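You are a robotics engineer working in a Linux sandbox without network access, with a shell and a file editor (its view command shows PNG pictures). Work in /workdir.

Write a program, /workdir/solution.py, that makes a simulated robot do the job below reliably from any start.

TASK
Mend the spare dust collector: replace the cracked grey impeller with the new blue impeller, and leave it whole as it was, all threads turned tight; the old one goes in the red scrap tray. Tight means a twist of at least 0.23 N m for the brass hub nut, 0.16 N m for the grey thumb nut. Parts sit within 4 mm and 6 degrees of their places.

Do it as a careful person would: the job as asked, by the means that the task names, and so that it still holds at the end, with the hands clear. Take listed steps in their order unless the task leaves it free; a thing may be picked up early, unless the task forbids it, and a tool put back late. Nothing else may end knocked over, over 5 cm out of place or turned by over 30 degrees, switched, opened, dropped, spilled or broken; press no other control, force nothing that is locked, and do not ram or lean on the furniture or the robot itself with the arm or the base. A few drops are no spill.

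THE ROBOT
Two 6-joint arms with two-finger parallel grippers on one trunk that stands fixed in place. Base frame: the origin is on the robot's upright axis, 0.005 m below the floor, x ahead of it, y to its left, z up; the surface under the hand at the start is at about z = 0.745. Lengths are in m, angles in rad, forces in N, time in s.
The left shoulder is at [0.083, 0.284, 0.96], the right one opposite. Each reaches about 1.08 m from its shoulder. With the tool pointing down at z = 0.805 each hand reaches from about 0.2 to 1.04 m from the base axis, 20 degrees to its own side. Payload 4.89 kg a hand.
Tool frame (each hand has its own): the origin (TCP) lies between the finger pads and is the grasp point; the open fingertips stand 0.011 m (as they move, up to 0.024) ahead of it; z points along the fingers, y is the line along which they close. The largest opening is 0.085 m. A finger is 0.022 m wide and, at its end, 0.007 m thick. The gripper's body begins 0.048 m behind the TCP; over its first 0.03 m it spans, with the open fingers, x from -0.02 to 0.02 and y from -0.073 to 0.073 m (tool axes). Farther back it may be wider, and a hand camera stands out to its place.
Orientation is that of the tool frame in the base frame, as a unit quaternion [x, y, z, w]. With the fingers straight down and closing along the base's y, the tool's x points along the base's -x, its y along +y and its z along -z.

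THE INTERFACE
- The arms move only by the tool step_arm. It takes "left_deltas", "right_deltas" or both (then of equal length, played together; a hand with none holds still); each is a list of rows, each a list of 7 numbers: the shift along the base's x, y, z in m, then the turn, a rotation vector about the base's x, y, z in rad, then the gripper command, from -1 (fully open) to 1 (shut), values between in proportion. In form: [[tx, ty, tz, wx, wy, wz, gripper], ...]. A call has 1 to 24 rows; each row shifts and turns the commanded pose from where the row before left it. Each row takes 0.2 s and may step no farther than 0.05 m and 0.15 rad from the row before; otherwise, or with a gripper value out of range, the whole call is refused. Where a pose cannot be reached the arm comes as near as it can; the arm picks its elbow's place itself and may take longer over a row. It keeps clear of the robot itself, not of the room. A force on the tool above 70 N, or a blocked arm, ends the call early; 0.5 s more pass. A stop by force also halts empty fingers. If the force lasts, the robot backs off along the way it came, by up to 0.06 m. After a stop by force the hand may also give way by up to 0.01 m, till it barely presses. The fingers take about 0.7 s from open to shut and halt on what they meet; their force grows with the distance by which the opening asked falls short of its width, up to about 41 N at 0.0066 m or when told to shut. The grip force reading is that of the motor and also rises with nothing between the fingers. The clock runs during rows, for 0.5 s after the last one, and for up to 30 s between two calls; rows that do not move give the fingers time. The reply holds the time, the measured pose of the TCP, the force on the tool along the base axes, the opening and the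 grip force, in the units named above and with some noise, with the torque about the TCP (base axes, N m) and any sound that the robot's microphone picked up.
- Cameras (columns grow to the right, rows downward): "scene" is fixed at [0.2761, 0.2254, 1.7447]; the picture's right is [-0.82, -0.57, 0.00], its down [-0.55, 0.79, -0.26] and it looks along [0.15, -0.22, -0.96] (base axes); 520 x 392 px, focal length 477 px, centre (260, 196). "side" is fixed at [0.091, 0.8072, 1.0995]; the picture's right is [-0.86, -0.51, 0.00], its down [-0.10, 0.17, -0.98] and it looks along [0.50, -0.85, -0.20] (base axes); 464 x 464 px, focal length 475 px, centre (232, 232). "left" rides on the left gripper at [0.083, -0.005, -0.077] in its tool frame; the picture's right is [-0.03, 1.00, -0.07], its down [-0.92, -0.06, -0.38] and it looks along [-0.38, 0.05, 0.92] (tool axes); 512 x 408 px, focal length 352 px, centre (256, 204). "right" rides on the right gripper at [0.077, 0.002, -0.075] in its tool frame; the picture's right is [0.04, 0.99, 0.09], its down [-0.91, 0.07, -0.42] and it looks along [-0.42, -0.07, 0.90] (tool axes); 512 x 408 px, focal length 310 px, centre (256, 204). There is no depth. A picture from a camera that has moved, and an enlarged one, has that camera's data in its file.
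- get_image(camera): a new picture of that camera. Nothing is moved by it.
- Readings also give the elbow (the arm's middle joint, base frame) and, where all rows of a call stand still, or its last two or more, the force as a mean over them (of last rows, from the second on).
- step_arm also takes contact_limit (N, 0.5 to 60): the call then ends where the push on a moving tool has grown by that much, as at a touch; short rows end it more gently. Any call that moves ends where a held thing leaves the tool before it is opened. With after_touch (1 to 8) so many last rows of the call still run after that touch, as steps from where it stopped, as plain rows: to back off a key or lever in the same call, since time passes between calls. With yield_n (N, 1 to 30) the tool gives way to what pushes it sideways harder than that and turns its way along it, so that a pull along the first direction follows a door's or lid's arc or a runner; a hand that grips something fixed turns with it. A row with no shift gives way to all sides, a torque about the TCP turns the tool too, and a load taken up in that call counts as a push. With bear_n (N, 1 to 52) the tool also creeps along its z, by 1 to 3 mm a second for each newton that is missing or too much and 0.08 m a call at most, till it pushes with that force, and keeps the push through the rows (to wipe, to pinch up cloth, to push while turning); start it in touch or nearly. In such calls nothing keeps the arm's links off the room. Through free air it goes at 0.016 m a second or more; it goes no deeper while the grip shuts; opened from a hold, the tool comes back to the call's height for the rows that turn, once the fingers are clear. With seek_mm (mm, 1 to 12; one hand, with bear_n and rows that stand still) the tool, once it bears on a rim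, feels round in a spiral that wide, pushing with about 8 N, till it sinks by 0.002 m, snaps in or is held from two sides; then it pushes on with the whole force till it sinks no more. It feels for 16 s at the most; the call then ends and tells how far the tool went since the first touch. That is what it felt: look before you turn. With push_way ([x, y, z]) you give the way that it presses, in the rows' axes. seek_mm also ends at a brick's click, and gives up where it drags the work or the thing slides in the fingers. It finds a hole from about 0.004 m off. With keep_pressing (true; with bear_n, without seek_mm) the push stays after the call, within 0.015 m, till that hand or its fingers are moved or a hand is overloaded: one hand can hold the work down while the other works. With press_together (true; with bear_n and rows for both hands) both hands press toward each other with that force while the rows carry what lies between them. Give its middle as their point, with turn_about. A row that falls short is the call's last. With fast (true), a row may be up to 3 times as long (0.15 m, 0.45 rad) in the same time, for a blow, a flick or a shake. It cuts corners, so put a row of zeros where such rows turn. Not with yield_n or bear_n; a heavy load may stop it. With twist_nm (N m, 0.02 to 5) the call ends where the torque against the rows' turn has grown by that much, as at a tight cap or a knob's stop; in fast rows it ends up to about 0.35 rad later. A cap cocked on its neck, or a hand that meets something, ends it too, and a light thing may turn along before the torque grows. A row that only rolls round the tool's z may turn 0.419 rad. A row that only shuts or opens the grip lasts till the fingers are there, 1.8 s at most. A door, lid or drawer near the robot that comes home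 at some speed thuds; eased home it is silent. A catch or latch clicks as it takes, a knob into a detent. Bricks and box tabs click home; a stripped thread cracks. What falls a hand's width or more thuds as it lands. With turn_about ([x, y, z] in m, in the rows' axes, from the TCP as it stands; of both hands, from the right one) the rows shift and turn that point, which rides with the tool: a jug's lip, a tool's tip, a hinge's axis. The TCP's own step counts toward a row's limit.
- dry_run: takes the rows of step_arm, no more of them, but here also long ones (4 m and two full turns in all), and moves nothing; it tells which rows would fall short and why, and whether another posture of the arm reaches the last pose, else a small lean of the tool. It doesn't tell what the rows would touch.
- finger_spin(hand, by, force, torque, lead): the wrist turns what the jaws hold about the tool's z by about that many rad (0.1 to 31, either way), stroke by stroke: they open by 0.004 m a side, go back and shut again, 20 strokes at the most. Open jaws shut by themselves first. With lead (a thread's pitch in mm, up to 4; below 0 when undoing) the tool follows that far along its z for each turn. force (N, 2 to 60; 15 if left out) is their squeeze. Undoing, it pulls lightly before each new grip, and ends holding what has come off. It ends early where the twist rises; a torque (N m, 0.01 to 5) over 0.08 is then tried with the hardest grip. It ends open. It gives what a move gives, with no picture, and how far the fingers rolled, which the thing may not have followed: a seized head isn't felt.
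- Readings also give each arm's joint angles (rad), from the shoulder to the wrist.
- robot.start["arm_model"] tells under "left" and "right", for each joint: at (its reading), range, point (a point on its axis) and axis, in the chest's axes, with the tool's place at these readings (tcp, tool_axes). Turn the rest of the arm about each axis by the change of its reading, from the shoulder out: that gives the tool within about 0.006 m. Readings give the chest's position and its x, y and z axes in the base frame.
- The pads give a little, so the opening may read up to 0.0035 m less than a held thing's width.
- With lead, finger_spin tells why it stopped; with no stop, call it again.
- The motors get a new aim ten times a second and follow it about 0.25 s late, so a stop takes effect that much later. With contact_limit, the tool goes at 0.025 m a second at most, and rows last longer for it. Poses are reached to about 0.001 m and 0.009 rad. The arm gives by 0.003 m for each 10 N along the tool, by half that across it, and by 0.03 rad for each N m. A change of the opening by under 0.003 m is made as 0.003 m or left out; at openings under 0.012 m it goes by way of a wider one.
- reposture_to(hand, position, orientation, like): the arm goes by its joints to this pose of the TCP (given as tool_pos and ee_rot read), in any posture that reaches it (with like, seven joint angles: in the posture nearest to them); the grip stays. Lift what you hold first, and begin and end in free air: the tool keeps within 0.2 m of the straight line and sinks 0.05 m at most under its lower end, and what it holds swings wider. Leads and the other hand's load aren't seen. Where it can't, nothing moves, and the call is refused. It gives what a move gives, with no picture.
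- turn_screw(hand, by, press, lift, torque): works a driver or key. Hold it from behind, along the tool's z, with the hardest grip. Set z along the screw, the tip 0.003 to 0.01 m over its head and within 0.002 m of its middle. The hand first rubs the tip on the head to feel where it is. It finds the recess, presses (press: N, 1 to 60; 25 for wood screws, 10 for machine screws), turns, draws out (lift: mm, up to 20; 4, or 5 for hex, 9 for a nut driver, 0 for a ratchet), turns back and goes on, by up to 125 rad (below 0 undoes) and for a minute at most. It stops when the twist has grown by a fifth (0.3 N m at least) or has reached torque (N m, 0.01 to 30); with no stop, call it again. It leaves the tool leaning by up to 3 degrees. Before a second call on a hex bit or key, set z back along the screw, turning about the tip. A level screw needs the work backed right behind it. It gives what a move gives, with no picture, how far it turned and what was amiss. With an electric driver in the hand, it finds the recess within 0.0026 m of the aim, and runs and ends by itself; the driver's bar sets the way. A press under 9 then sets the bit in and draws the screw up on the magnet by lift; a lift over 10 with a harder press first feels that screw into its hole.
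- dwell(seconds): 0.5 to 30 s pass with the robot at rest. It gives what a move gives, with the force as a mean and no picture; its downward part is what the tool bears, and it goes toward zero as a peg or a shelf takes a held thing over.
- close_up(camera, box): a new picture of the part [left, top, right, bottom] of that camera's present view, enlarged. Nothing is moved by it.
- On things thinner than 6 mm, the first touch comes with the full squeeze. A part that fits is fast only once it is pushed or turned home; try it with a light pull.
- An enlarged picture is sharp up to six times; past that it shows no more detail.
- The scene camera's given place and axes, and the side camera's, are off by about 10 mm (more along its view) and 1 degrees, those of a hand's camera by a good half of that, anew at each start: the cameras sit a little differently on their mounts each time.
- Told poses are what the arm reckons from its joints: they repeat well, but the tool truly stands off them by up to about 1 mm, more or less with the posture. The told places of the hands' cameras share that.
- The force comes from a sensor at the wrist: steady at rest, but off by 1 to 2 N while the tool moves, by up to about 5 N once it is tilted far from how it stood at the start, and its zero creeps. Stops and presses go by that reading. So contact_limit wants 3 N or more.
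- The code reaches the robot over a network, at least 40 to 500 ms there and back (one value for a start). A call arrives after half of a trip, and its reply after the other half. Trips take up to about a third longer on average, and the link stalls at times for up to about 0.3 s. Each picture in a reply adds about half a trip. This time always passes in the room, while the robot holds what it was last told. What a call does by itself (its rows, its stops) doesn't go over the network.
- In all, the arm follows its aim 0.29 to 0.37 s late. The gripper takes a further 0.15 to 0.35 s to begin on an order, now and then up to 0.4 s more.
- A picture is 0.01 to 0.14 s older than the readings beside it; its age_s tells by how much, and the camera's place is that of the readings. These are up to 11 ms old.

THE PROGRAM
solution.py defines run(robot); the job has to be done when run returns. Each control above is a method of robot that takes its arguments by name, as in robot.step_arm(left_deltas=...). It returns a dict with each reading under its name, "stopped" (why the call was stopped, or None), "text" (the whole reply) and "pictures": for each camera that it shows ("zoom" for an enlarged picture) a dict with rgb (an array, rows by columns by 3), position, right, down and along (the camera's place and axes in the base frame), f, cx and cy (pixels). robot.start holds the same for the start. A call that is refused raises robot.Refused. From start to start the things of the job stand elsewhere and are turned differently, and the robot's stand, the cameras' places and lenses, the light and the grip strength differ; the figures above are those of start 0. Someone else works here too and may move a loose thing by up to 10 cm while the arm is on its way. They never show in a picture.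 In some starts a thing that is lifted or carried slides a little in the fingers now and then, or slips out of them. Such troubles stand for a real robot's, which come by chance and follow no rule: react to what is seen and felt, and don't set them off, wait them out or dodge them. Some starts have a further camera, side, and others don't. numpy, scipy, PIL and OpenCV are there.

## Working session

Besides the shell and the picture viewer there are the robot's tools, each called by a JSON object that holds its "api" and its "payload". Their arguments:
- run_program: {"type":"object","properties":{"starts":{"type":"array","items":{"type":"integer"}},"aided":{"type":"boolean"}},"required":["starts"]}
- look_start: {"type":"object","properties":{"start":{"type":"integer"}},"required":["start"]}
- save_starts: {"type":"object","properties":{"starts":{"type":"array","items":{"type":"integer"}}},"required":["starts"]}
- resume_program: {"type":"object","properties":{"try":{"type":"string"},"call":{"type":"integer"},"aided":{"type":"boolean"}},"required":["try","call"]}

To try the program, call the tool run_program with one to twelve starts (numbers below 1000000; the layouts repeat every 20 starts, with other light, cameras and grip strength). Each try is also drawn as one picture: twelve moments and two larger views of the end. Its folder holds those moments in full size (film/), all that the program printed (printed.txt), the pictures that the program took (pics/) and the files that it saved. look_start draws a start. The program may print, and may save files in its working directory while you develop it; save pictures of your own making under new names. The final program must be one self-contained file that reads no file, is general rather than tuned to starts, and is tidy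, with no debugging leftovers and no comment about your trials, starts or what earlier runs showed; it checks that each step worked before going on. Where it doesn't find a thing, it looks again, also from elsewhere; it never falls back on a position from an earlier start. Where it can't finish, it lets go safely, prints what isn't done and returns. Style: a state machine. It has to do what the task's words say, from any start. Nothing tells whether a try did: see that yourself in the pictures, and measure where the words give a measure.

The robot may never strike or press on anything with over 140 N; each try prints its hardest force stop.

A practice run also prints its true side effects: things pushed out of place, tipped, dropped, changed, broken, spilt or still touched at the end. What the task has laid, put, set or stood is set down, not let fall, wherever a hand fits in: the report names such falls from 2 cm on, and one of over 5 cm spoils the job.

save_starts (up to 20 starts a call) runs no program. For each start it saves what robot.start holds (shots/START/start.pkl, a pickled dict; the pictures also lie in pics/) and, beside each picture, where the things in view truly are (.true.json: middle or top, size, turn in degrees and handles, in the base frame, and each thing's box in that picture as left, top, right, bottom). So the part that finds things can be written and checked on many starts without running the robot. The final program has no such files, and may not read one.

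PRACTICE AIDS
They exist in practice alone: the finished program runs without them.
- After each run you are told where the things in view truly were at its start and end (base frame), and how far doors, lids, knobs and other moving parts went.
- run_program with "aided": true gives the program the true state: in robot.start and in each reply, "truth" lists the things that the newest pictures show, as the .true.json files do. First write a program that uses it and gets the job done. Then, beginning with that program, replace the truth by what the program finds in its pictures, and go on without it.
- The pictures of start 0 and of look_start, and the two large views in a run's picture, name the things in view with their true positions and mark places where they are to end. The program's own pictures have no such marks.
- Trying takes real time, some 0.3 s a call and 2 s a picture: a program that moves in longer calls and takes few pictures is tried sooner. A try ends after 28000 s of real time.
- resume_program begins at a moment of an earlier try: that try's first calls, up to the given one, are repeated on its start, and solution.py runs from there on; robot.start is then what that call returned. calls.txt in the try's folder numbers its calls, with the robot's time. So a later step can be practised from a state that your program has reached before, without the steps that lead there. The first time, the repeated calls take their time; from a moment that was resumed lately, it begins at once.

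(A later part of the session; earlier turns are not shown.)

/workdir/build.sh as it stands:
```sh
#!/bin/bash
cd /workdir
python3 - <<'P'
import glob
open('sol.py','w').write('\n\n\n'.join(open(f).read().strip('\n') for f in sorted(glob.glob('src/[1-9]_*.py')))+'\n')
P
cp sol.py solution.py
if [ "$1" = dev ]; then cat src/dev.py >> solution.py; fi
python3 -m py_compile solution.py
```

```bash
cd /workdir && cat src/2_vision.py src/4_table.py
```

```text
# --------------------------------------------------------------------------- vision

def chroma(rgb):
    """Logarithms of red and of blue against green."""
    logs = np.log(np.asarray(rgb, np.float32) + 4)
    return logs[..., 0] - logs[..., 1], logs[..., 2] - logs[..., 1]


def has_colour(rgb, name):
    red, blue = chroma(rgb)
    grey = (np.abs(red) < 0.18) & (np.abs(blue + 0.03) < 0.2) & (red - blue < 0.28)
    return {
        "grey": grey,
        "dark": grey & (rgb[..., 1] < 135),
        "light": grey & (rgb[..., 1] > 120),
        "pink": (red + blue > 0.1) & (blue > -0.12) & (red > 0.07) & (red < 0.65),
        "green": (red < -0.1) & (red + blue < -0.15) & (blue > -0.45),
        "blue": blue - red > 0.4,
        "brass": blue < -0.55,
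        "red": (red > 0.58) & (blue > -0.7),
    }[name]


class View:
    """A picture with its camera.

    mount corrects the told place and axes, in camera axes; gains correct the colour cast.
    """

    def __init__(self, picture, mount, gains=1.0):
        self.rgb, self.gains = np.ascontiguousarray(picture["rgb"]), gains
        self.smooth = cv2.GaussianBlur(self.rgb, (0, 0), 0.8)
        self.tone = cv2.GaussianBlur(np.sqrt(self.rgb.astype(np.float32) + 10), (0, 0), 0.7)
        self.size = np.array(self.rgb.shape[1::-1])
        self.f, self.centre = picture["f"], np.array([picture["cx"], picture["cy"]])
        axes = np.array([picture["right"], picture["down"], picture["along"]])
        self.told = Pose(picture["position"], axes.T)
        self.blockers = []
        self.remount(mount)

    def remount(self, mount):
        self.mount = mount
        self.camera = self.told @ Pose(mount[:3], turn(mount[3:]))
        self.eye = self.camera.p

    def project(self, points):
        local = (np.asarray(points) - self.eye) @ self.camera.R
        return self.centre + self.f * local[..., :2] / local[..., 2:].clip(1e-3, None)

    def pixel_size(self, points):
        return ((np.asarray(points) - self.eye) @ self.camera.R[:, 2]).clip(0.03, None) / self.f

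    def on_plane(self, pixels, z):
        offsets = (np.atleast_2d(pixels) - self.centre) / self.f
        rays = np.column_stack([offsets, np.ones(len(offsets))]) @ self.camera.R.T
        return self.eye + rays * (z - self.eye[2]) / rays[:, 2:].clip(None, -0.05)

    def contains(self, points, border=4):
        pixels = self.project(points)
        return ((pixels > border) & (pixels < self.size - 1 - border)).all(-1)

    def shows(self, points, things=(), skin=0.25):
        visible = self.contains(points)
        for thing in [*self.blockers, *things]:
            visible &= ~thing.hides(points, self.eye, skin)
        return visible

    def sample(self, points, image=None):
        pixels = self.project(points).astype(np.float32)
        values = cv2.remap(self.smooth if image is None else image,
                           pixels.reshape(len(pixels), -1, 2), None, cv2.INTER_LINEAR,
                           borderMode=cv2.BORDER_REPLICATE)
        return values.reshape(*pixels.shape[:-1], 3)

    def painted(self, points, colour):
        return has_colour(self.sample(points) * self.gains, colour)


def white_balance(views, points):
    """The gains that make these points look neutral."""
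    rgb = np.vstack([view.sample(points)[view.shows(points)] for view in views]) + 1.0
    return np.median(rgb[:, 1:2] / rgb, 0)


def plane_grid(low, high, cell, z):
    xs, ys = np.meshgrid(np.arange(low[0], high[0], cell), np.arange(low[1], high[1], cell),
                         indexing="ij")
    return np.stack([xs, ys, np.full_like(xs, z)], -1)


class EdgeMatch:
    """For each visible outline point, the picture edges found within reach across it."""

    def __init__(self, view, thing, others, reach):
        pixel = float(view.pixel_size(thing.pose.apply(thing.height * UP)))
        local, tangents = thing.shape.outline(thing.pose.inverse().apply(view.eye) / thing.mm,
                                              pixel / thing.mm)
        points = thing.pose.apply(local * thing.mm)
        exposed = ~thing.hides(points, view.eye)
        keep = exposed & view.shows(points, others, skin=-0.5)
        self.view, self.local, self.share = view, local[keep], keep.sum() / max(exposed.sum(), 1)
        self.count = len(self.local)
        if not self.count:
            return
        points, tangents = points[keep], tangents[keep] @ thing.pose.R.T
        self.pixels, self.pixel_size = view.project(points), view.pixel_size(points)
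        along = unit(view.project(points + 1e-4 * tangents) - self.pixels)
        self.across = along[:, ::-1] * (-1, 1)
        self.noise = np.hypot(0.3 * self.pixel_size, 0.12 * MM)
        self.window = max(reach, 2.5 * pixel)
        self.find_edges(along, self.window / pixel, max(1.0, 0.2 * MM / pixel))

    def find_edges(self, along, width, grain):
        steps = np.arange(-np.ceil(2 * width / grain) - 2, np.ceil(2 * width / grain) + 3) * grain / 2
        line = self.pixels[:, None] + steps[None, :, None] * self.across[:, None]
        profile = np.mean([cv2.remap(self.view.tone,
                                     (line + k * grain * along[:, None]).astype(np.float32),
                                     None, cv2.INTER_LINEAR, borderMode=cv2.BORDER_REPLICATE)
                           for k in (-2, -1, 0, 1, 2)], 0)
        slope = np.linalg.norm(profile[:, 2:] - profile[:, :-2], axis=2)
        before, here, after = slope[:, :-2], slope[:, 1:-1], slope[:, 2:]
        strength = here * ((here > before) & (here >= after) & (here > 0.22))
        place = steps[2:-2] + grain / 4 * (before - after) / (before - 2 * here + after).clip(None, -1e-6)
        best = np.argsort(-strength, 1)[:, :4]
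        strength = np.take_along_axis(strength, best, 1)
        self.offsets = np.take_along_axis(place, best, 1) * (strength > 0)
        self.trust = strength / (strength + 0.2 + 0.15 * strength[:, :1])

    def travel(self, thing):
        """How far the outline points have moved across their edges, in pixels."""
        pixels = self.view.project(thing.pose.apply(self.local * thing.mm))
        return ((pixels - self.pixels) * self.across).sum(1)

    def supported(self):
        near = np.abs(self.offsets) * self.pixel_size[:, None] < 3 * self.noise[:, None]
        return (near & (self.trust > 0.4)).any(1)


class Sighting(namedtuple("Sighting", "pose scale mount support paint share")):
    """A fitted pose; the parts of its outline and paint that the pictures bear out and show."""

    @property
    def score(self):
        return self.support * min(1.0, self.paint + 0.25) * min(1.0, self.share / 0.25)

    @property
    def good(self):
        return self.score > 0.55

    @property
    def sure(self):
        return self.score > 0.75


def freedom(shift=(0, 0, 0), tip=(0, 0, 0), scale=0.0, mount=(0, 0)):
    """How far each unknown of a fit is expected to lie from its first value."""
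    return np.array([*shift, *tip, scale, *[mount[0]] * 3, *[mount[1]] * 3], float)


LYING = freedom((0.01, 0.01, 0), (0, 0, 0.1))
LEVEL = freedom((0.01, 0.01, 0.01), (0, 0, 0.1))
ANY_SIZE = freedom((0.01, 0.01, 0), (0, 0, 0.1), scale=0.05)
SLID_NUT = freedom((0.3 * MM, 0.3 * MM, 5 * MM), scale=0.05)
ANY_POSE = freedom((0.02, 0.02, 0.02), (0.3, 0.3, 0.3))

UPRIGHT = np.zeros((1, 3))
LEANING = np.vstack([UPRIGHT, ring(0.28, 0, 6), ring(0.56, 0, 12)])
ON_EDGE = ring(np.pi / 2, 0, 16)[:8]


def fit(thing, views, start, spread=LYING, others=(), reach=3 * MM):
    """Move the thing's outline from start onto the edges in the views.

    The shifts and turns in spread are along the axes of start.
    """
    spread = spread.copy()
    spread[5] *= thing.shape.folds > 0
    basis = np.diag(spread)[spread > 0]
    first_mount = views[0].mount

    def place(unknowns):
        change = unknowns @ basis
        if spread[7:].any():
            for view in views:
                view.remount(first_mount + change[7:])
        return Thing(thing.name, thing.shape, start @ Pose(change[:3], turn(change[3:6])),
                     thing.scale * (1 + change[6]))

    def match(unknowns, window):
        trial = place(unknowns)
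        found = [EdgeMatch(view, trial, others, window) for view in views]
        return [m for m in found if m.count]

    def travel(unknowns):
        trial = place(unknowns)
        return np.concatenate([m.travel(trial) * m.pixel_size for m in matches])

    x = np.zeros(len(basis))
    for window in np.geomspace(reach, MM, 2 + int(2 * np.log2(reach / MM))):
        matches = match(x, window)
        if not matches:
            break
        slopes = np.stack([travel(x + 1e-3 * e) / 1e-3 for e in np.eye(len(x))], 1)
        offsets = np.vstack([m.offsets * m.pixel_size[:, None] for m in matches])
        trust = np.vstack([m.trust for m in matches])
        noise = np.concatenate([m.noise for m in matches])
        step = np.zeros(len(x))
        for softness in np.geomspace(window / 2, window / 5, 6):
            sigma = np.maximum(softness, 1.5 * noise)
            pull = trust * np.exp(-0.5 * ((offsets - (slopes @ step)[:, None]) / sigma[:, None]) ** 2)
            pull /= (pull.sum(1, keepdims=True) + 0.15) * (2 * sigma[:, None]) ** 2
            step = np.linalg.solve(slopes.T @ (slopes * pull.sum(1)[:, None]) + np.eye(len(x)),
                                   slopes.T @ (pull * offsets).sum(1) - x)
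        x += step
    matches, final = match(x, MM), place(x)
    sighting = Sighting(
        final.pose, final.scale, views[0].mount,
        np.concatenate([m.supported() for m in matches]).mean() if matches else 0.0,
        paint_share(final, views, others), max([m.share for m in matches], default=0.0))
    for view in views:
        view.remount(first_mount)
    return sighting


def paint_share(thing, views, others):
    hits = []
    for colour, local in thing.shape.paint.items():
        points = thing.pose.apply(local * thing.mm)
        for view in views:
            hits += list(view.painted(points, colour)[view.shows(points, [thing, *others])])
    return float(np.mean(hits)) if hits else float(not thing.shape.paint)


def shows_bore(nut, pose, view):
    """Tell whether a plain face with a darker middle shows where the nut would be."""
    face, bore = (view.sample(pose.apply(ring(radius, nut.shape.height, 16) * nut.mm)).mean(1)
                  for radius in (6.5, 1.3))
    return face.std() < 0.09 * face.mean() and bore.mean() < 0.88 * face.mean()


def candidates(thing, view, z, around=None, within=0.6, count=4, tips=UPRIGHT):
    """Poses at height z, tipped as in tips, where edges and colours resemble the thing."""
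    top = z + thing.height
    middle = view.on_plane(view.size / 2, top)[0] if around is None else np.array([*around[:2], top])
    corners = view.on_plane([(0, 0), (view.size[0], 0), (0, view.size[1]), view.size], top)
    extent = within + thing.radius
    low = np.maximum(corners.min(0) - thing.radius / 2, middle - extent)[:2]
    high = np.minimum(corners.max(0) + thing.radius / 2, middle + extent)[:2]
    if (high - low).min() < thing.radius:
        return []
    pixel = float(view.pixel_size(middle))
    cell = max(thing.radius / (45 if tips is UPRIGHT else 28), 0.8 * MM, 0.7 * pixel)
    plane = plane_grid(low, high, cell, top)
    valid = view.shows(plane.reshape(-1, 3)).reshape(plane.shape[:2])
    tone = view.sample(plane, cv2.GaussianBlur(view.tone, (0, 0), max(0.3, 0.35 * cell / pixel)))
    slope = ((np.gradient(tone, axis=0) + 1j * np.gradient(tone, axis=1)) ** 2).sum(2)
    edges = ndimage.gaussian_filter(slope / (np.abs(slope) + 0.3) * valid, 0.6)
    size = [fft.next_fast_len(n + int(thing.radius / cell) + 2) for n in valid.shape]
    layers = {name: fft.fft2((view.painted(plane, name) * valid).astype(np.float32), size)
              for name in thing.shape.paint}
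    edge_layer = fft.fft2(edges.astype(np.complex64), size)

    def stamp(pose, local, weights):
        points = pose.apply(local * thing.mm)
        seen_at = view.eye + (points - view.eye) * ((top - view.eye[2]) / (points - view.eye)[:, 2:])
        cells = np.round((middle - seen_at)[:, :2] / cell).astype(int) % size
        image = np.zeros(size, np.complex64)
        np.add.at(image, (cells[:, 0], cells[:, 1]), weights / len(local))
        return fft.fft2(image)

    folds = thing.shape.folds
    yaws = np.arange(0, 2 * np.pi / folds, 2.2 * cell / thing.radius) if folds else [0.0]
    turns = [turn(tip) @ turn(yaw * UP) for tip in tips for yaw in yaws]
    best, best_turn = np.full(valid.shape, -1.0), np.zeros(valid.shape, int)
    for number, R in enumerate(turns):
        pose, eye = Pose([*middle[:2], z], R), 1e5 * R[2]
        local, tangents = thing.shape.outline(eye, cell / thing.mm / 3)
        seen = (local[:, 2] > 0) & ~thing.shape.hides(local, eye)
        way = tangents[seen] @ R.T
        response = edge_layer * stamp(pose, local[seen], -(way[:, 0] - 1j * way[:, 1]) ** 2)
        for name, points in thing.shape.paint.items():
            response += layers[name] * stamp(pose, points, 0.3)
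        score = fft.ifft2(response).real[:valid.shape[0], :valid.shape[1]]
        best_turn[score > best] = number
        best = np.maximum(best, score)
    peaks = np.argwhere(best == ndimage.maximum_filter(best, 7))
    peaks = peaks[np.argsort(-best[tuple(peaks.T)])[:count]]
    return [Pose([*plane[i, j, :2], z], turns[best_turn[i, j]]) for i, j in peaks]


def best_fit(thing, views, starts, spread=LYING, others=(), reach=3 * MM):
    """The best of the fits from several starts, or None where none is good."""
    sightings = [fit(thing, views, start, spread, others, reach) for start in starts]
    return max((s for s in sightings if s.good), key=lambda s: s.score, default=None)


def apart_from_twins(sightings, thing, others):
    """The sightings that are not of another thing of the same shape."""
    twins = [other for other in others if other.shape is thing.shape]
    return [s for s in sightings if not any(twin.covers(s.pose.p) for twin in twins)]


def rough_fit(thing, view):
    """Find the thing near its believed place with a camera that is not calibrated yet."""
    starts = [start for rise in np.arange(-0.032, 0.033, 0.008)
              for start in candidates(thing, view, thing.pose.p[2] + rise, thing.pose.p, 0.12, 1)]
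    return best_fit(thing, [view], starts, ANY_POSE, reach=5 * MM)


def fallen_fit(thing, views, around, others):
    """Find the thing near the table point around, in whatever way it has come to lie."""
    is_nut = not thing.shape.folds
    tips = np.vstack([LEANING[::3], ON_EDGE]) if is_nut else LEANING
    reach = max(thing.radius / 15, 4 * MM)
    starts = [start for rise in np.arange(0, 0.115, 0.01 if is_nut else 0.02)
              for start in candidates(thing, views[0], around[2] + rise, around, 0.14, 3, tips)]
    if not is_nut:
        starts = [fit(thing, views[:1], start, ANY_POSE, others, reach).pose for start in starts]
    rough = apart_from_twins([fit(thing, views, start, ANY_POSE, others, reach) for start in starts],
                             thing, others)
    starts = [sighting.pose for sighting in sorted(rough, key=lambda s: s.score)[-4:]]
    if is_nut and starts:
        half = thing.height / 2 * UP
        starts += [Pose(starts[-1].apply(half), turn(tip)) @ Pose(-half) for tip in tips]
    return best_fit(thing, views, starts, ANY_POSE, others)


def calibrate(thing, views, sightings, z_spread):
    """The camera's mount and the thing's pose and scale that agree with all sightings."""
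    marks = ring(thing.shape.radius, thing.shape.height, 4) * MM
    seen = [view.project(s.pose.apply(marks * s.scale)) for view, s in zip(views, sightings)]

    def misfit(x):
        points = Pose(x[6:9], yaw=x[9]).apply(marks * x[10])
        errors = [x[:3] / 0.02, x[3:6] / 0.03, [0.3 * (x[8] - thing.pose.p[2]) / z_spread]]
        for view, pixels in zip(views, seen):
            view.remount(x[:6])
            errors.append((view.project(points) - pixels).ravel())
        return np.concatenate(errors)

    told_mount, first = views[0].mount, sightings[0]
    x = optimize.least_squares(misfit, [*told_mount, *first.pose.p, first.pose.yaw, first.scale],
                               loss="cauchy", x_scale=0.01).x
    misfit(x)
    result = fit(Thing(thing.name, thing.shape, scale=x[10]), views, Pose(x[6:9], yaw=x[9]),
                 freedom((3 * MM, 3 * MM, z_spread / 3), (0, 0, 0.02), 0.02, (3 * MM, 0.005)),
                 reach=2 * MM)
    for view in views:
        view.remount(told_mount)
    return result


def find_tray(view, z):
    """The rough pose of the most tray-like red patch in a view, or None."""
    plane = plane_grid((0.1, -0.8), (1.3, 0.8), 3 * MM, z + 0.025)
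    red = view.painted(plane, "red") & view.contains(plane)
    labels, count = ndimage.label(ndimage.binary_opening(red, iterations=2))
    found = []
    for label in range(1, count + 1):
        points = plane[labels == label][:, :2].astype(np.float32)
        middle, sides, angle = cv2.minAreaRect(points)
        if min(sides) > 0.12 and max(sides) < 0.21:
            found.append((len(points), Pose([*middle, z], yaw=np.radians(angle))))
    return max(found, key=lambda entry: entry[0])[1] if found else None# --------------------------------------------------------------------------- table

class Table:
    """Where the table is bare, and how high other things on it may stand."""

    LOW, HIGH, CELL = np.array([-0.1, -0.9]), np.array([1.3, 1.1]), 0.01
    TALLEST = 0.3

    def __init__(self, z):
        self.z = z
        self.cells = plane_grid(self.LOW, self.HIGH, self.CELL, z)
        self.bare = np.zeros(self.cells.shape[:2], bool)
        self.clutter = np.full(self.bare.shape, self.TALLEST)

    def distances(self, point):
        return np.linalg.norm(self.cells[..., :2] - point[:2], axis=-1)

    def index(self, points):
        cells = np.round((np.asarray(points)[..., :2] - self.LOW) / self.CELL).astype(int)
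        return tuple(np.moveaxis(cells.clip(0, np.array(self.bare.shape) - 1), -1, 0))

    def is_open(self, point):
        """Tell whether a part can lie there, as far as the table has been charted."""
        return not self.bare.any() or self.bare[self.distances(point) < 0.025].any()

    def wood_colour(self, views, middle):
        """Tint and brightness of the warm colour that prevails on the table around middle."""
        near = self.cells[self.distances(middle) < 0.35]
        rgb = np.vstack([view.sample(near)[view.contains(near)] for view in views])
        red, blue = chroma(rgb)
        tints = red + 1j * blue
        alike = np.abs(tints - tints[~has_colour(rgb, "red")][::40, None]) < 0.07
        usual = alike[(alike @ (red - blue)).argmax()]
        return tints[usual].mean(), np.median(rgb[usual, 1])

    @staticmethod
    def wood_in(view, tint, brightness):
        picture = cv2.GaussianBlur(view.rgb, (0, 0), 1.2)
        red, blue = chroma(picture)
        change = (red + 1j * blue - tint) * abs(tint) / tint
        wood = ((np.abs(change.imag) < 0.04 + 0.06 * abs(tint))
                & (change.real > -0.38 * abs(tint)) & (change.real < 0.7 * abs(tint))
                & (picture[..., 1] > 0.45 * brightness))
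        return ndimage.binary_erosion(cv2.medianBlur(wood.astype(np.uint8), 5), iterations=2)

    def chart(self, views, things):
        """Clear the space along every line of sight that ends on bare table."""
        middle = things[0].pose.p
        colour = self.wood_colour(views, middle)
        for view in views:
            wood = self.wood_in(view, *colour)
            for height in np.arange(0, self.TALLEST, 0.02):
                points = self.cells + height * UP
                pixels = view.project(points).round().clip(0, view.size - 1).astype(int)
                clear = view.contains(points) & wood[pixels[..., 1], pixels[..., 0]]
                self.clutter[clear] = np.minimum(self.clutter[clear], height)
        for thing in things:
            self.clutter[thing.covers(self.cells, 0.02)] = 0
        self.clutter = np.maximum(self.clutter, LOOSE_THINGS_HEIGHT * (self.clutter > 0))
        patches, _ = ndimage.label(ndimage.binary_opening(self.clutter == 0))
        self.bare = patches == patches[self.index(middle)]
        corners = cv2.convexHull(np.argwhere(self.bare)[:, ::-1].astype(np.int32))
        top = cv2.fillConvexPoly(np.zeros(self.bare.shape, np.uint8), corners, 1)
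        top = ndimage.binary_erosion(top, iterations=3)
        before_table = (top.cumsum(0) == 0) & top.any(0) & (self.cells[..., 0] < middle[0] - 0.1)
        self.clutter[before_table] = 0

    def relief(self, things, overhang=0.0):
        """The height to stay above at each cell."""
        heights = self.z + ndimage.maximum_filter(self.clutter, 1 + 2 * round(overhang / self.CELL))
        for thing in things:
            heights = np.maximum(heights, thing.top * thing.covers(self.cells, self.CELL / 2))
        return ndimage.maximum_filter(heights, 3)

    def depth(self, points, relief):
        """How deep each point lies in the relief."""
        return relief[self.index(points)] - points[..., 2]

    def free_spots(self, part, yaw, things, margin):
        """Places where the part can lie on bare table, that far from the things."""
        free = ndimage.binary_erosion(self.bare)
        for thing in things:
            free &= ~thing.covers(self.cells, margin / 2)
        patch = plane_grid((-0.17, -0.17), (0.175, 0.175), self.CELL, 0)
        footprint = Thing(part.name, part.shape, Pose(yaw=yaw), part.scale).covers(
            patch, margin / 2 + max(0.028 - part.radius, 0))
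        return [Pose(point, yaw=yaw) for point in self.cells[ndimage.binary_erosion(free, footprint)]]
```

```bash
cd /workdir
./build.sh dev && cat fl.py
```

```text
"""failed grasps of a run: believed vs true pose, hand pose at the stop"""
from ld import *
for d in sys.argv[2:]:
    r=Run(sys.argv[1]+'_start'+d); n=0; last=''; seen=0
    for l in r.log:
        m=re.match(r'  #(\d+) \d+ step',l)
        if m: n=int(m[1]); last=l
        if l.startswith('Setback') and re.search('met some|not close|slipped|left the tool|come to rest',l) and seen<4:
            seen+=1; j=r.job(n-1); p=j.part; k=max(q for q in r.pics if q<n)
            T=[t for q in sorted(q for q in r.pics if q<n)[-4:] for t in r.raw(q)['truth'] or [] if t['name'].split()[-2:]==p.name.split()[-2:] and flat_distance(t['centre'],p.pose.p)<.05][-1:]
            c=p.pose.apply(p.height/2*UP); m=re.search(r'(\[[-\d., ]+\]) y(\S+) t(\S+) F (\[.*?\]).* g (\S+) \S+ (.*)',last)
            print(d,n,l[13:30],'|',p.name[:5],'at',((j.case.pose.inverse()@p.pose).p*1e3).round().astype(int),'t%.0f'%np.degrees(p.pose.tilt),'err',[(((c-t['centre'])*1e3).round().astype(int).tolist(),t['tilt']) for t in T],'hand',((eval(m[1])-p.pose.p)*1e3).round().astype(int),m[2],m[3],'g',m[5],'hind',j.hindrance(p,j.grasp(p)),m[6][:40].replace('stopped in row','stop'))
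```

{"api": "run_program", "payload": {"starts": [162,163,164,165,166,167,168,169,170,171,172,173], "aided": true}}

```text
start 162: the program ran to its end; ended at 1414 s after 1024 calls; force stops 0; side effects: none; picture: runs/021_start162/film.png
truly, at the start (base frame, m): spare dust collector case middle [0.518, 0.125, 0.785], turned -99.0 degrees; blue impeller middle [0.493, -0.042, 0.743], turned 65.0 degrees; fan guard middle [0.518, 0.125, 0.805], turned -99.0 degrees; pleated filter cassette middle [0.518, 0.125, 0.816], turned -99.0 degrees; padded grille middle [0.518, 0.125, 0.827], turned -99.0 degrees; grey thumb nut middle [0.53, 0.198, 0.834], turned -99.0 degrees; grey thumb nut middle [0.506, 0.052, 0.834], turned -99.0 degrees; red scrap tray top [0.603, -0.236, 0.737], turned 72.0 degrees; small spray bottle middle [0.663, 0.571, 0.845], turned -168.0 degrees; red scrap tray middle [0.603, -0.236, 0.747], turned -108.0 degrees; leaflet middle [0.787, 0.178, 0.87], turned -93.0 degrees; polish remover bottle middle [0.924, 0.522, 0.801], turned -21.0 degrees
truly, at the end (base frame, m): 
AWKWARD DROP of take off first thumb nut
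AWKWARD DROP of take off second thumb nut
fingers met something above the second thumb nut
fingers did not close on the second thumb nut
fingers met something above the second thumb nut
second thumb nut is no longer where it was
fingers met something above the second thumb nut
fingers met something above the second thumb nut
fingers did not close on the second thumb nut
Giving up: too many tries to take off the second thumb nut

start 163: the program ran to its end; ended at 1164 s after 686 calls; force stops 0; side effects: none; picture: runs/021_start163/film.png
truly, at the start (base frame, m): spare dust collector case middle [0.477, 0.14, 0.79], turned -131.0 degrees; blue impeller middle [0.367, -0.085, 0.748], turned -42.0 degrees; fan guard middle [0.477, 0.14, 0.81], turned -131.0 degrees; pleated filter cassette middle [0.477, 0.14, 0.82], turned -131.0 degrees; padded grille middle [0.477, 0.14, 0.832], turned -131.0 degrees; grey thumb nut middle [0.525, 0.196, 0.838], turned -131.0 degrees; grey thumb nut middle [0.429, 0.085, 0.838], turned -131.0 degrees; red scrap tray top [0.54, -0.189, 0.742], turned 94.0 degrees; bag of cotton pads middle [0.566, 0.427, 0.838], turned 168.0 degrees; leaflet middle [0.759, 0.069, 0.874], turned -89.0 degrees; red scrap tray middle [0.54, -0.189, 0.754], turned -86.0 degrees; dusting brush middle [0.799, 0.404, 0.798], turned -46.0 degrees
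truly, at the end (base frame, m): spare dust collector case middle [0.477, 0.14, 0.79], turned -131.0 degrees; blue impeller middle [0.478, 0.137, 0.771], turned -59.0 degrees; fan guard middle [0.719, 0.52, 0.744], turned -131.0 degrees; pleated filter cassette middle [0.32, 0.22, 0.746], turned -131.0 degrees; padded grille middle [0.41, 0.38, 0.757], turned -131.0 degrees; brass hub nut middle [0.605, -0.208, 0.753], turned 55.0 degrees; grey thumb nut middle [0.569, 0.291, 0.744], turned -156.0 degrees; grey thumb nut middle [0.33, 0.031, 0.744], turned -31.0 degrees; cracked grey impeller middle [0.408, -0.042, 0.748], turned -136.0 degrees; red scrap tray top [0.54, -0.189, 0.742], turned 94.0 degrees; polish remover bottle middle [0.477, -0.474, 0.806], turned -23.0 degrees
AWKWARD DROP of take off first thumb nut
AWKWARD DROP of take off second thumb nut
AWKWARD DROP of take off hub nut
AWKWARD DROP of fit hub nut
fingers met something above the hub nut
fingers met something above the hub nut
fingers met something above the hub nut
fingers met something above the hub nut
fingers met something above the hub nut
fingers met something above the hub nut
fingers met something above the hub nut
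Giving up: too many tries to take off the hub nut

start 164: the program ran to its end; ended at 1178 s after 800 calls; force stops 0; side effects: none; picture: runs/021_start164/film.png
truly, at the start (base frame, m): spare dust collector case middle [0.561, 0.111, 0.784], turned -45.0 degrees; blue impeller middle [0.438, -0.217, 0.741], turned -104.0 degrees; fan guard middle [0.561, 0.111, 0.805], turned -45.0 degrees; pleated filter cassette middle [0.561, 0.111, 0.816], turned -45.0 degrees; padded grille middle [0.561, 0.111, 0.827], turned -45.0 degrees; grey thumb nut middle [0.508, 0.165, 0.834], turned -45.0 degrees; grey thumb nut middle [0.614, 0.057, 0.834], turned -45.0 degrees; red scrap tray top [0.618, -0.194, 0.735], turned 96.0 degrees; red scrap tray middle [0.618, -0.194, 0.746], turned -84.0 degrees; leaflet middle [0.88, -0.05, 0.871], turned -82.0 degrees; small spray bottle middle [0.728, -0.425, 0.843], turned 178.0 degrees
truly, at the end (base frame, m): spare dust collector case middle [0.559, 0.113, 0.784], turned -44.0 degrees; blue impeller middle [0.438, -0.217, 0.741], turned -104.0 degrees; fan guard middle [0.559, 0.113, 0.805], turned -44.0 degrees; pleated filter cassette middle [0.559, 0.113, 0.816], turned -44.0 degrees; padded grille middle [0.558, 0.113, 0.827], turned -44.0 degrees; grey thumb nut middle [0.523, -0.024, 0.737], turned -47.0 degrees; grey thumb nut middle [0.677, 0.092, 0.742], turned -145.0 degrees; red scrap tray top [0.618, -0.194, 0.735], turned 96.0 degrees
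AWKWARD DROP of take off first thumb nut
AWKWARD DROP of take off second thumb nut
fingers did not close on the second thumb nut
second thumb nut is no longer where it was
fingers met something above the second thumb nut
fingers met something above the second thumb nut
second thumb nut is no longer where it was
fingers did not close on the second thumb nut
fingers met something above the second thumb nut
Giving up: too many tries to take off the second thumb nut

start 165: the program ran to its end; ended at 3106 s after 1967 calls; force stops 0; side effects: none; picture: runs/021_start165/film.png
truly, at the start (base frame, m): spare dust collector case middle [0.437, 0.123, 0.786], turned -66.0 degrees; blue impeller middle [0.347, -0.1, 0.742], turned 5.0 degrees; fan guard middle [0.437, 0.123, 0.806], turned -66.0 degrees; pleated filter cassette middle [0.437, 0.123, 0.818], turned -66.0 degrees; padded grille middle [0.437, 0.123, 0.829], turned -66.0 degrees; grey thumb nut middle [0.406, 0.193, 0.837], turned -66.0 degrees; grey thumb nut middle [0.468, 0.052, 0.837], turned -66.0 degrees; red scrap tray top [0.497, -0.24, 0.735], turned 91.0 degrees; hand gel pump bottle middle [0.472, 0.473, 0.833], turned -1.0 degrees; dusting brush middle [0.744, -0.308, 0.791], turned -13.0 degrees; red scrap tray middle [0.497, -0.24, 0.747], turned -89.0 degrees; leaflet middle [0.699, 0.132, 0.874], turned -88.0 degrees
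truly, at the end (base frame, m): spare dust collector case middle [0.437, 0.123, 0.786], turned -66.0 degrees; blue impeller middle [0.663, -0.191, 0.742], turned 7.0 degrees; fan guard middle [0.66, 0.57, 0.737], turned -66.0 degrees; pleated filter cassette middle [0.49, -0.053, 0.74], turned -66.0 degrees; padded grille middle [0.391, 0.31, 0.751], turned -66.0 degrees; brass hub nut middle [0.46, 0.015, 0.743], turned 25.0 degrees; grey thumb nut middle [0.29, 0.079, 0.737], turned -8.0 degrees; grey thumb nut middle [0.289, 0.009, 0.737], turned 163.0 degrees; cracked grey impeller middle [0.501, -0.241, 0.746], turned -53.0 degrees; red scrap tray top [0.497, -0.24, 0.735], turned 91.0 degrees; hand gel pump bottle middle [0.472, 0.473, 0.833], turned -1.0 degrees
AWKWARD DROP of take off first thumb nut
AWKWARD DROP of take off second thumb nut
AWKWARD DROP of take off hub nut
AWKWARD DROP of fit hub nut
fingers did not close on the hub nut
fingers did not close on the hub nut
fingers met something above the hub nut
hub nut cannot be made out
fingers met something above the hub nut
fingers did not close on the hub nut
hub nut cannot be made out
hub nut cannot be made out
hub nut cannot be made out
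hub nut cannot be made out
fingers did not close on the hub nut
Giving up: too many tries to take off the hub nut

start 166: the program ran to its end; ended at 1639 s after 902 calls; force stops 0; side effects: none; picture: runs/021_start166/film.png
truly, at the start (base frame, m): spare dust collector case middle [0.498, 0.276, 0.786], turned -70.0 degrees; blue impeller middle [0.533, 0.042, 0.744], turned 143.0 degrees; fan guard middle [0.498, 0.276, 0.806], turned -70.0 degrees; pleated filter cassette middle [0.498, 0.276, 0.817], turned -70.0 degrees; padded grille middle [0.498, 0.276, 0.828], turned -70.0 degrees; grey thumb nut middle [0.472, 0.346, 0.835], turned -70.0 degrees; grey thumb nut middle [0.523, 0.206, 0.835], turned -70.0 degrees; red scrap tray top [0.544, -0.192, 0.737], turned 94.0 degrees; red scrap tray middle [0.544, -0.192, 0.748], turned -86.0 degrees; leaflet middle [0.834, 0.1, 0.86], turned -86.0 degrees
truly, at the end (base frame, m): spare dust collector case middle [0.5, 0.273, 0.786], turned -70.0 degrees; blue impeller middle [0.55, 0.072, 0.744], turned 143.0 degrees; fan guard middle [0.68, 0.41, 0.739], turned -70.0 degrees; pleated filter cassette middle [0.381, 0.02, 0.742], turned -70.0 degrees; padded grille middle [0.42, 0.471, 0.753], turned -69.0 degrees; brass hub nut middle [0.565, 0.253, 0.75], turned 81.0 degrees; grey thumb nut middle [0.361, 0.22, 0.739], turned -85.0 degrees; grey thumb nut middle [0.371, 0.151, 0.739], turned -41.0 degrees; cracked grey impeller middle [0.546, -0.194, 0.747], turned 6.0 degrees; red scrap tray top [0.544, -0.192, 0.737], turned 94.0 degrees; small spray bottle middle [0.503, -0.48, 0.845], turned 169.0 degrees
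AWKWARD DROP of take off first thumb nut
AWKWARD DROP of take off second thumb nut
AWKWARD DROP of take off hub nut
hub nut cannot be made out
fingers did not close on the hub nut
fingers met something above the hub nut
fingers met something above the hub nut
fingers did not close on the hub nut
AWKWARD DROP of fit hub nut
fingers met something above the hub nut
hand met something on its way down
hand met something on its way down
Giving up: too many tries to take off the hub nut

start 167: the program ran to its end; ended at 3293 s after 1792 calls; force stops 0; side effects: none; picture: runs/021_start167/film.png
truly, at the start (base frame, m): spare dust collector case middle [0.603, 0.147, 0.799], turned -125.0 degrees; blue impeller middle [0.486, -0.26, 0.754], turned 10.0 degrees; fan guard middle [0.603, 0.147, 0.82], turned -125.0 degrees; pleated filter cassette middle [0.603, 0.147, 0.831], turned -125.0 degrees; padded grille middle [0.603, 0.147, 0.843], turned -125.0 degrees; grey thumb nut middle [0.648, 0.21, 0.85], turned -125.0 degrees; grey thumb nut middle [0.559, 0.083, 0.85], turned -125.0 degrees; red scrap tray top [0.669, -0.241, 0.748], turned 80.0 degrees; red scrap tray middle [0.669, -0.241, 0.759], turned -100.0 degrees; leaflet middle [0.883, -0.035, 0.884], turned -89.0 degrees
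truly, at the end (base frame, m): 
AWKWARD DROP of take off first thumb nut
AWKWARD DROP of take off second thumb nut
AWKWARD DROP of take off hub nut
AWKWARD DROP of fit hub nut
hub nut cannot be made out
fingers met something above the hub nut
hub nut cannot be made out
hub nut cannot be made out
hand met something on its way down
hub nut cannot be made out
hand met something on its way down
hub nut cannot be made out
Giving up: too many tries to take off the hub nut

start 168: the program ran to its end; ended at 1591 s after 877 calls; force stops 0; side effects: dc nut was dropped, not set down; picture: runs/021_start168/film.png
truly, at the start (base frame, m): spare dust collector case middle [0.474, 0.152, 0.793], turned -87.0 degrees; blue impeller middle [0.5, -0.027, 0.75], turned 104.0 degrees; fan guard middle [0.474, 0.152, 0.814], turned -87.0 degrees; pleated filter cassette middle [0.474, 0.152, 0.825], turned -87.0 degrees; padded grille middle [0.474, 0.152, 0.837], turned -87.0 degrees; grey thumb nut middle [0.471, 0.229, 0.844], turned -87.0 degrees; grey thumb nut middle [0.478, 0.076, 0.844], turned -87.0 degrees; red scrap tray top [0.481, -0.298, 0.743], turned 112.0 degrees; small spray bottle middle [0.553, 0.43, 0.851], turned -94.0 degrees; leaflet middle [0.787, -0.084, 0.872], turned -84.0 degrees; hand gel pump bottle middle [0.698, 0.293, 0.841], turned -117.0 degrees; red scrap tray middle [0.481, -0.298, 0.753], turned -68.0 degrees
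truly, at the end (base frame, m): spare dust collector case middle [0.473, 0.153, 0.793], turned -88.0 degrees; blue impeller middle [0.474, 0.155, 0.773], turned 56.0 degrees; fan guard middle [0.419, 0.55, 0.745], turned -88.0 degrees; pleated filter cassette middle [0.359, -0.03, 0.748], turned -88.0 degrees; padded grille middle [0.42, 0.35, 0.759], turned -88.0 degrees; brass hub nut middle [0.432, -0.313, 0.754], turned -155.0 degrees; grey thumb nut middle [0.615, 0.094, 0.745], turned -107.0 degrees; grey thumb nut middle [0.609, 0.158, 0.745], turned -89.0 degrees; cracked grey impeller middle [0.52, -0.063, 0.75], turned -88.0 degrees; red scrap tray top [0.495, -0.288, 0.743], turned 115.0 degrees
AWKWARD DROP of take off first thumb nut
fingers did not close on the first thumb nut
AWKWARD DROP of take off second thumb nut
AWKWARD DROP of take off hub nut
AWKWARD DROP of fit hub nut
fingers did not close on the hub nut
fingers did not close on the hub nut
fingers did not close on the hub nut
fingers did not close on the hub nut
fingers did not close on the hub nut
fingers did not close on the hub nut
fingers did not close on the hub nut
Giving up: too many tries to take off the hub nut

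start 169: the program ran to its end; ended at 1341 s after 978 calls; force stops 0; side effects: none; picture: runs/021_start169/film.png
truly, at the start (base frame, m): spare dust collector case middle [0.424, 0.166, 0.786], turned -71.0 degrees; blue impeller middle [0.377, -0.069, 0.743], turned -142.0 degrees; fan guard middle [0.424, 0.166, 0.807], turned -71.0 degrees; pleated filter cassette middle [0.424, 0.166, 0.818], turned -71.0 degrees; padded grille middle [0.424, 0.166, 0.829], turned -71.0 degrees; grey thumb nut middle [0.4, 0.237, 0.836], turned -71.0 degrees; grey thumb nut middle [0.448, 0.094, 0.836], turned -71.0 degrees; red scrap tray top [0.564, -0.205, 0.736], turned 102.0 degrees; bag of cotton pads middle [0.658, 0.538, 0.832], turned 173.0 degrees; red scrap tray middle [0.564, -0.205, 0.747], turned -78.0 degrees; leaflet middle [0.779, 0.159, 0.863], turned -70.0 degrees
truly, at the end (base frame, m): spare dust collector case middle [0.423, 0.166, 0.786], turned -71.0 degrees; blue impeller middle [0.377, -0.069, 0.743], turned -142.0 degrees; fan guard middle [0.423, 0.166, 0.807], turned -71.0 degrees; pleated filter cassette middle [0.423, 0.166, 0.818], turned -71.0 degrees; padded grille middle [0.423, 0.166, 0.829], turned -71.0 degrees; grey thumb nut middle [0.502, 0.093, 0.744], turned 18.0 degrees; grey thumb nut middle [0.448, 0.094, 0.836], turned -71.0 degrees; red scrap tray top [0.564, -0.205, 0.736], turned 102.0 degrees
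AWKWARD DROP of take off first thumb nut
first thumb nut is no longer where it was
fingers met something above the first thumb nut
first thumb nut cannot be made out
fingers met something above the first thumb nut
fingers met something above the first thumb nut
hand met something on its way down
hand met something on its way down
Giving up: too many tries to take off the first thumb nut

start 170: the program ran to its end; ended at 752 s after 507 calls; force stops 0; side effects: none; picture: runs/021_start170/film.png
truly, at the start (base frame, m): spare dust collector case middle [0.517, 0.214, 0.802], turned -143.0 degrees; blue impeller middle [0.348, -0.059, 0.76], turned -166.0 degrees; fan guard middle [0.517, 0.214, 0.822], turned -143.0 degrees; pleated filter cassette middle [0.517, 0.214, 0.833], turned -143.0 degrees; padded grille middle [0.517, 0.214, 0.844], turned -143.0 degrees; grey thumb nut middle [0.576, 0.259, 0.851], turned -143.0 degrees; grey thumb nut middle [0.457, 0.169, 0.851], turned -143.0 degrees; red scrap tray top [0.56, -0.147, 0.754], turned 43.0 degrees; hand gel pump bottle middle [0.553, 0.475, 0.852], turned -97.0 degrees; bag of cotton pads middle [0.632, 0.622, 0.849], turned -102.0 degrees; dusting brush middle [0.74, 0.528, 0.81], turned 141.0 degrees; leaflet middle [0.758, 0.181, 0.882], turned -95.0 degrees; red scrap tray middle [0.56, -0.147, 0.765], turned -137.0 degrees
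truly, at the end (base frame, m): spare dust collector case middle [0.517, 0.214, 0.802], turned -142.0 degrees; blue impeller middle [0.348, -0.059, 0.76], turned -166.0 degrees; fan guard middle [0.517, 0.214, 0.822], turned -142.0 degrees; pleated filter cassette middle [0.517, 0.214, 0.833], turned -142.0 degrees; padded grille middle [0.517, 0.214, 0.844], turned -142.0 degrees; grey thumb nut middle [0.579, 0.312, 0.761], turned -73.0 degrees; grey thumb nut middle [0.458, 0.169, 0.851], turned -142.0 degrees; red scrap tray top [0.56, -0.147, 0.754], turned 43.0 degrees; hand gel pump bottle middle [0.553, 0.475, 0.852], turned -97.0 degrees
AWKWARD DROP of take off first thumb nut
fingers met something above the first thumb nut
fingers met something above the first thumb nut
fingers did not close on the first thumb nut
fingers met something above the first thumb nut
fingers did not close on the first thumb nut
fingers did not close on the first thumb nut
fingers met something above the first thumb nut
Giving up: too many tries to take off the first thumb nut

start 171: the program ran to its end; ended at 872 s after 560 calls; force stops 0; side effects: none; picture: runs/021_start171/film.png
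truly, at the start (base frame, m): spare dust collector case middle [0.459, 0.318, 0.799], turned -35.0 degrees; blue impeller middle [0.41, 0.052, 0.755], turned -50.0 degrees; fan guard middle [0.459, 0.318, 0.82], turned -35.0 degrees; pleated filter cassette middle [0.459, 0.318, 0.831], turned -35.0 degrees; padded grille middle [0.459, 0.318, 0.843], turned -35.0 degrees; grey thumb nut middle [0.396, 0.363, 0.85], turned -35.0 degrees; grey thumb nut middle [0.523, 0.273, 0.85], turned -35.0 degrees; red scrap tray top [0.506, -0.146, 0.747], turned 119.0 degrees; small spray bottle middle [0.471, 0.629, 0.856], turned 58.0 degrees; leaflet middle [0.724, 0.006, 0.867], turned -88.0 degrees; red scrap tray middle [0.506, -0.146, 0.758], turned -61.0 degrees
truly, at the end (base frame, m): spare dust collector case middle [0.459, 0.319, 0.799], turned -35.0 degrees; blue impeller middle [0.41, 0.052, 0.755], turned -50.0 degrees; fan guard middle [0.459, 0.319, 0.82], turned -35.0 degrees; pleated filter cassette middle [0.459, 0.319, 0.831], turned -35.0 degrees; padded grille middle [0.459, 0.319, 0.843], turned -35.0 degrees; grey thumb nut middle [0.531, 0.08, 0.75], turned 124.0 degrees; grey thumb nut middle [0.568, 0.28, 0.75], turned -60.0 degrees; red scrap tray top [0.506, -0.146, 0.747], turned 119.0 degrees; small spray bottle middle [0.471, 0.629, 0.856], turned 58.0 degrees
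AWKWARD DROP of take off first thumb nut
AWKWARD DROP of take off second thumb nut
fingers did not close on the second thumb nut
fingers met something above the second thumb nut
fingers did not close on the second thumb nut
fingers met something above the second thumb nut
fingers met something above the second thumb nut
fingers met something above the second thumb nut
fingers did not close on the second thumb nut
Giving up: too many tries to take off the second thumb nut

start 172: the program ran to its end; ended at 3797 s after 2402 calls; force stops 0; side effects: none; picture: runs/021_start172/film.png
truly, at the start (base frame, m): spare dust collector case middle [0.538, 0.224, 0.795], turned -90.0 degrees; blue impeller middle [0.424, 0.043, 0.753], turned 107.0 degrees; fan guard middle [0.538, 0.224, 0.815], turned -90.0 degrees; pleated filter cassette middle [0.538, 0.224, 0.825], turned -90.0 degrees; padded grille middle [0.538, 0.224, 0.836], turned -90.0 degrees; grey thumb nut middle [0.538, 0.297, 0.843], turned -90.0 degrees; grey thumb nut middle [0.537, 0.151, 0.843], turned -90.0 degrees; red scrap tray top [0.387, -0.156, 0.747], turned 94.0 degrees; red scrap tray middle [0.387, -0.156, 0.758], turned -86.0 degrees; leaflet middle [0.805, 0.111, 0.87], turned -103.0 degrees; polish remover bottle middle [0.7, 0.512, 0.811], turned 164.0 degrees
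truly, at the end (base frame, m): 
AWKWARD DROP of take off first thumb nut
AWKWARD DROP of take off second thumb nut
AWKWARD DROP of take off hub nut
AWKWARD DROP of fit hub nut
hub nut cannot be made out
AWKWARD DROP of fit hub nut
hub nut cannot be made out
hub nut cannot be made out
hub nut cannot be made out
hub nut cannot be made out
hub nut cannot be made out
hub nut cannot be made out
hand met something on its way down
hub nut cannot be made out
Giving up: too many tries to take off the hub nut

start 173: the program ran to its end; ended at 3578 s after 2281 calls; force stops 0; side effects: none; picture: runs/021_start173/film.png
truly, at the start (base frame, m): spare dust collector case middle [0.546, 0.069, 0.802], turned -70.0 degrees; blue impeller middle [0.366, 0.079, 0.758], turned -170.0 degrees; fan guard middle [0.546, 0.069, 0.823], turned -70.0 degrees; pleated filter cassette middle [0.546, 0.069, 0.834], turned -70.0 degrees; padded grille middle [0.546, 0.069, 0.846], turned -70.0 degrees; grey thumb nut middle [0.52, 0.141, 0.853], turned -70.0 degrees; grey thumb nut middle [0.572, -0.004, 0.853], turned -70.0 degrees; red scrap tray top [0.493, -0.142, 0.751], turned 100.0 degrees; red scrap tray middle [0.493, -0.142, 0.762], turned -80.0 degrees; polish remover bottle middle [0.581, 0.276, 0.816], turned -72.0 degrees; leaflet middle [0.795, 0.136, 0.88], turned -83.0 degrees
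truly, at the end (base frame, m): spare dust collector case middle [0.546, 0.069, 0.802], turned -70.0 degrees; blue impeller middle [0.366, 0.08, 0.758], turned -168.0 degrees; fan guard middle [0.41, 0.52, 0.754], turned -70.0 degrees; pleated filter cassette middle [0.689, -0.2, 0.756], turned -70.0 degrees; padded grille middle [0.42, 0.29, 0.768], turned -70.0 degrees; brass hub nut middle [0.616, 0.038, 0.771], turned 149.0 degrees; grey thumb nut middle [0.361, -0.039, 0.754], turned 40.0 degrees; grey thumb nut middle [0.349, -0.11, 0.754], turned 148.0 degrees; cracked grey impeller middle [0.582, 0.387, 0.758], turned -70.0 degrees; red scrap tray top [0.493, -0.142, 0.751], turned 100.0 degrees
AWKWARD DROP of take off first thumb nut
AWKWARD DROP of take off second thumb nut
fan guard slipped out of the fingers
AWKWARD DROP of take off hub nut
hub nut cannot be made out
hub nut cannot be made out
hub nut cannot be made out
hub nut cannot be made out
hub nut cannot be made out
hub nut cannot be made out
hub nut cannot be made out
hub nut cannot be made out
Giving up: too many tries to take off the hub nut
```

```bash
cd /workdir && cp v/solution_018.py solution.py && python3 fl.py 021 162 163 164 165 166 168 169 170 171 2>&1 | cut -c1-230
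```

```text
162 264 fingers met somet | secon at [49  3 90] t94 err [] hand [ 6 -1 37] -10.2 0.3 g 0.0336 hind 67 stop 3 (left hand): the force 
162 394 fingers did not c | secon at [48 59 84] t32 err [] hand [-4  3 35] -44.3 2.8 g 0.0 hind 40 
162 449 fingers met somet | secon at [50  7 90] t94 err [] hand [ 6 -2 37] 170.7 0.4 g 0.0332 hind 66 stop 4 (left hand): the force 
162 778 fingers met somet | secon at [ 50 -19  91] t68 err [] hand [ 6  0 30] -179.2 0.4 g 0.0332 hind 41 stop 6 (left hand): the force 
163 518 fingers met somet | hub n at [178 321  21] t75 err [([2, 0, 8], 90)] hand [ 6 -5 33] -35.5 0.2 g 0.0335 hind 8 stop 3 (left hand): the force 
163 543 fingers met somet | hub n at [180 322  18] t75 err [([2, -2, 5], 90)] hand [ 7 -3 36] -36.2 0.4 g 0.0328 hind 9 stop 3 (left hand): the force 
163 569 fingers met somet | hub n at [179 322  16] t76 err [([2, -2, 3], 90)] hand [ 5 -4 39] -39.3 0.2 g 0.0333 hind 8 stop 2 (left hand): the force 
163 597 fingers met somet | hub n at [177 321  19] t75 err [([3, 0, 6], 90)] hand [ 5 -5 36] -36.2 0.0 g 0.0328 hind 9 stop 2 (left hand): the force 
164 498 fingers did not c | secon at [43 17 91] t87 err [] hand [ 5 -5 30] -49.1 0.3 g 0.0 hind 80 
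164 584 fingers met somet | secon at [48 45 95] t101 err [] hand [ 6  4 25] 39.2 0.1 g 0.0345 hind 40 stop 6 (left hand): the force 
164 620 fingers met somet | secon at [-46   0  95] t86 err [] hand [ 5  5 29] -134.0 0.5 g 0.0336 hind 40 stop 6 (left hand): the force 
164 743 fingers did not c | secon at [-44  -6 114] t84 err [] hand [ 5  5 20] 46.2 0.3 g 0.0 hind 0 
165 605 fingers did not c | hub n at [101 -19  24] t88 err [([5, 2, 12], 90)] hand [ 3 -6 22] 114.7 0.1 g 0.0 hind 8 
165 684 fingers did not c | hub n at [101 -19  20] t104 err [([0, 1, 6], 90)] hand [ 3 -6 27] -65.3 0.4 g 0.0 hind 8 
165 748 fingers met somet | hub n at [102 -21  14] t86 err [([0, 0, 3], 90)] hand [ 4 -5 26] 114.7 0.0 g 0.034 hind 16 stop 6 (left hand): the force 
165 1060 fingers met somet | hub n at [102 -20  19] t102 err [([1, 1, 6], 90)] hand [ 0 -5 21] 114.7 0.2 g 0.0344 hind 8 stop 6 (left hand): the force 
166 600 fingers did not c | hub n at [ 53 -22  11] t0 err [([0, 0, 0], 0)] hand [-3 14 35] 105.1 28.7 g 0.0 hind 0 
166 627 fingers met somet | hub n at [ 56 -23  12] t0 err [([-1, -1, 1], 0)] hand [-5 11 36] 119.9 14.4 g 0.0337 hind 8 stop 6 (left hand): the force 
166 653 fingers met somet | hub n at [ 56 -22  11] t0 err [([0, -1, 1], 0)] hand [ 0 20 32] 90.2 43.0 g 0.0337 hind 8 stop 6 (left hand): the force 
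166 680 fingers did not c | hub n at [ 56 -23  11] t0 err [([-1, 0, 0], 0)] hand [ 1 13 35] 90.1 14.4 g 0.0 hind 14 
168 155 fingers did not c | first at [  3 117   0] t0 err [([3, -1, 1], 0)] hand [ 6  2 28] -165.2 14.4 g 0.0 hind 0 
168 579 fingers did not c | hub n at [462 -77  16] t92 err [([-1, 0, 1], 90)] hand [ 3 -5 19] -69.0 0.2 g 0.026 hind 10 
168 618 fingers did not c | hub n at [460 -73  17] t93 err [([-1, 0, 1], 90)] hand [ 2 -5 19] 110.9 0.1 g 0.026 hind 10 
168 656 fingers did not c | hub n at [460 -71  15] t91 err [([0, -1, 0], 90)] hand [ 2 -6 20] -67.6 0.1 g 0.026 hind 10 
169 217 fingers met somet | first at [ 47 -32  93] t87 err [([-33, 21, -9], 0)] hand [ 6  2 27] 24.4 0.3 g 0.034 hind 44 stop 6 (left hand): the force 
169 689 fingers met somet | first at [-47 -10  86] t0 err [] hand [23  6 36] 15.2 43.1 g 0.0336 hind 40 stop 5 (left hand): the force 
169 745 fingers met somet | first at [47  7 95] t97 err [([4, 33, -8], 0)] hand [ 5  3 38] -159.3 0.2 g 0.0336 hind 44 stop 3 (left hand): the force 
169 945 hand met somethin | first at [ 42 -86  31] t90 err [] hand [  2   6 109] 71.3 0.1 g 0.0336 hind 298 stop 6 (left hand): the force 
170 161 fingers met somet | first at [-47  60  86] t0 err [] hand [ 18 -11  34] -29.8 43.2 g 0.0335 hind 28 stop 5 (left hand): the force 
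170 196 fingers met somet | first at [-48  61  85] t26 err [] hand [ 1 16 40] -2.3 20.1 g 0.0341 hind 39 stop 4 (left hand): the force 
170 291 fingers did not c | first at [-47 -19  96] t90 err [] hand [ 4 -5 23] -51.8 0.5 g 0.0 hind 1 
170 348 fingers met somet | first at [45 11 97] t91 err [([34, 4, -5], 0)] hand [ 4 -5 35] -51.8 0.2 g 0.0335 hind 2 stop 4 (left hand): the force 
171 296 fingers did not c | secon at [47  3 99] t86 err [] hand [ 4  5 25] 54.6 0.2 g 0.0 hind 40 
171 333 fingers met somet | secon at [50 42 95] t86 err [] hand [ 6  4 29] 52.0 0.1 g 0.0343 hind 67 stop 5 (left hand): the force 
171 370 fingers did not c | secon at [ 48   3 100] t84 err [] hand [ 3  6 24] -124.5 0.1 g 0.0 hind 0 
171 428 fingers met somet | secon at [ 50 -28  98] t91 err [] hand [ 4  4 25] -125.0 0.0 g 0.0348 hind 40 stop 6 (left hand): the force 
```

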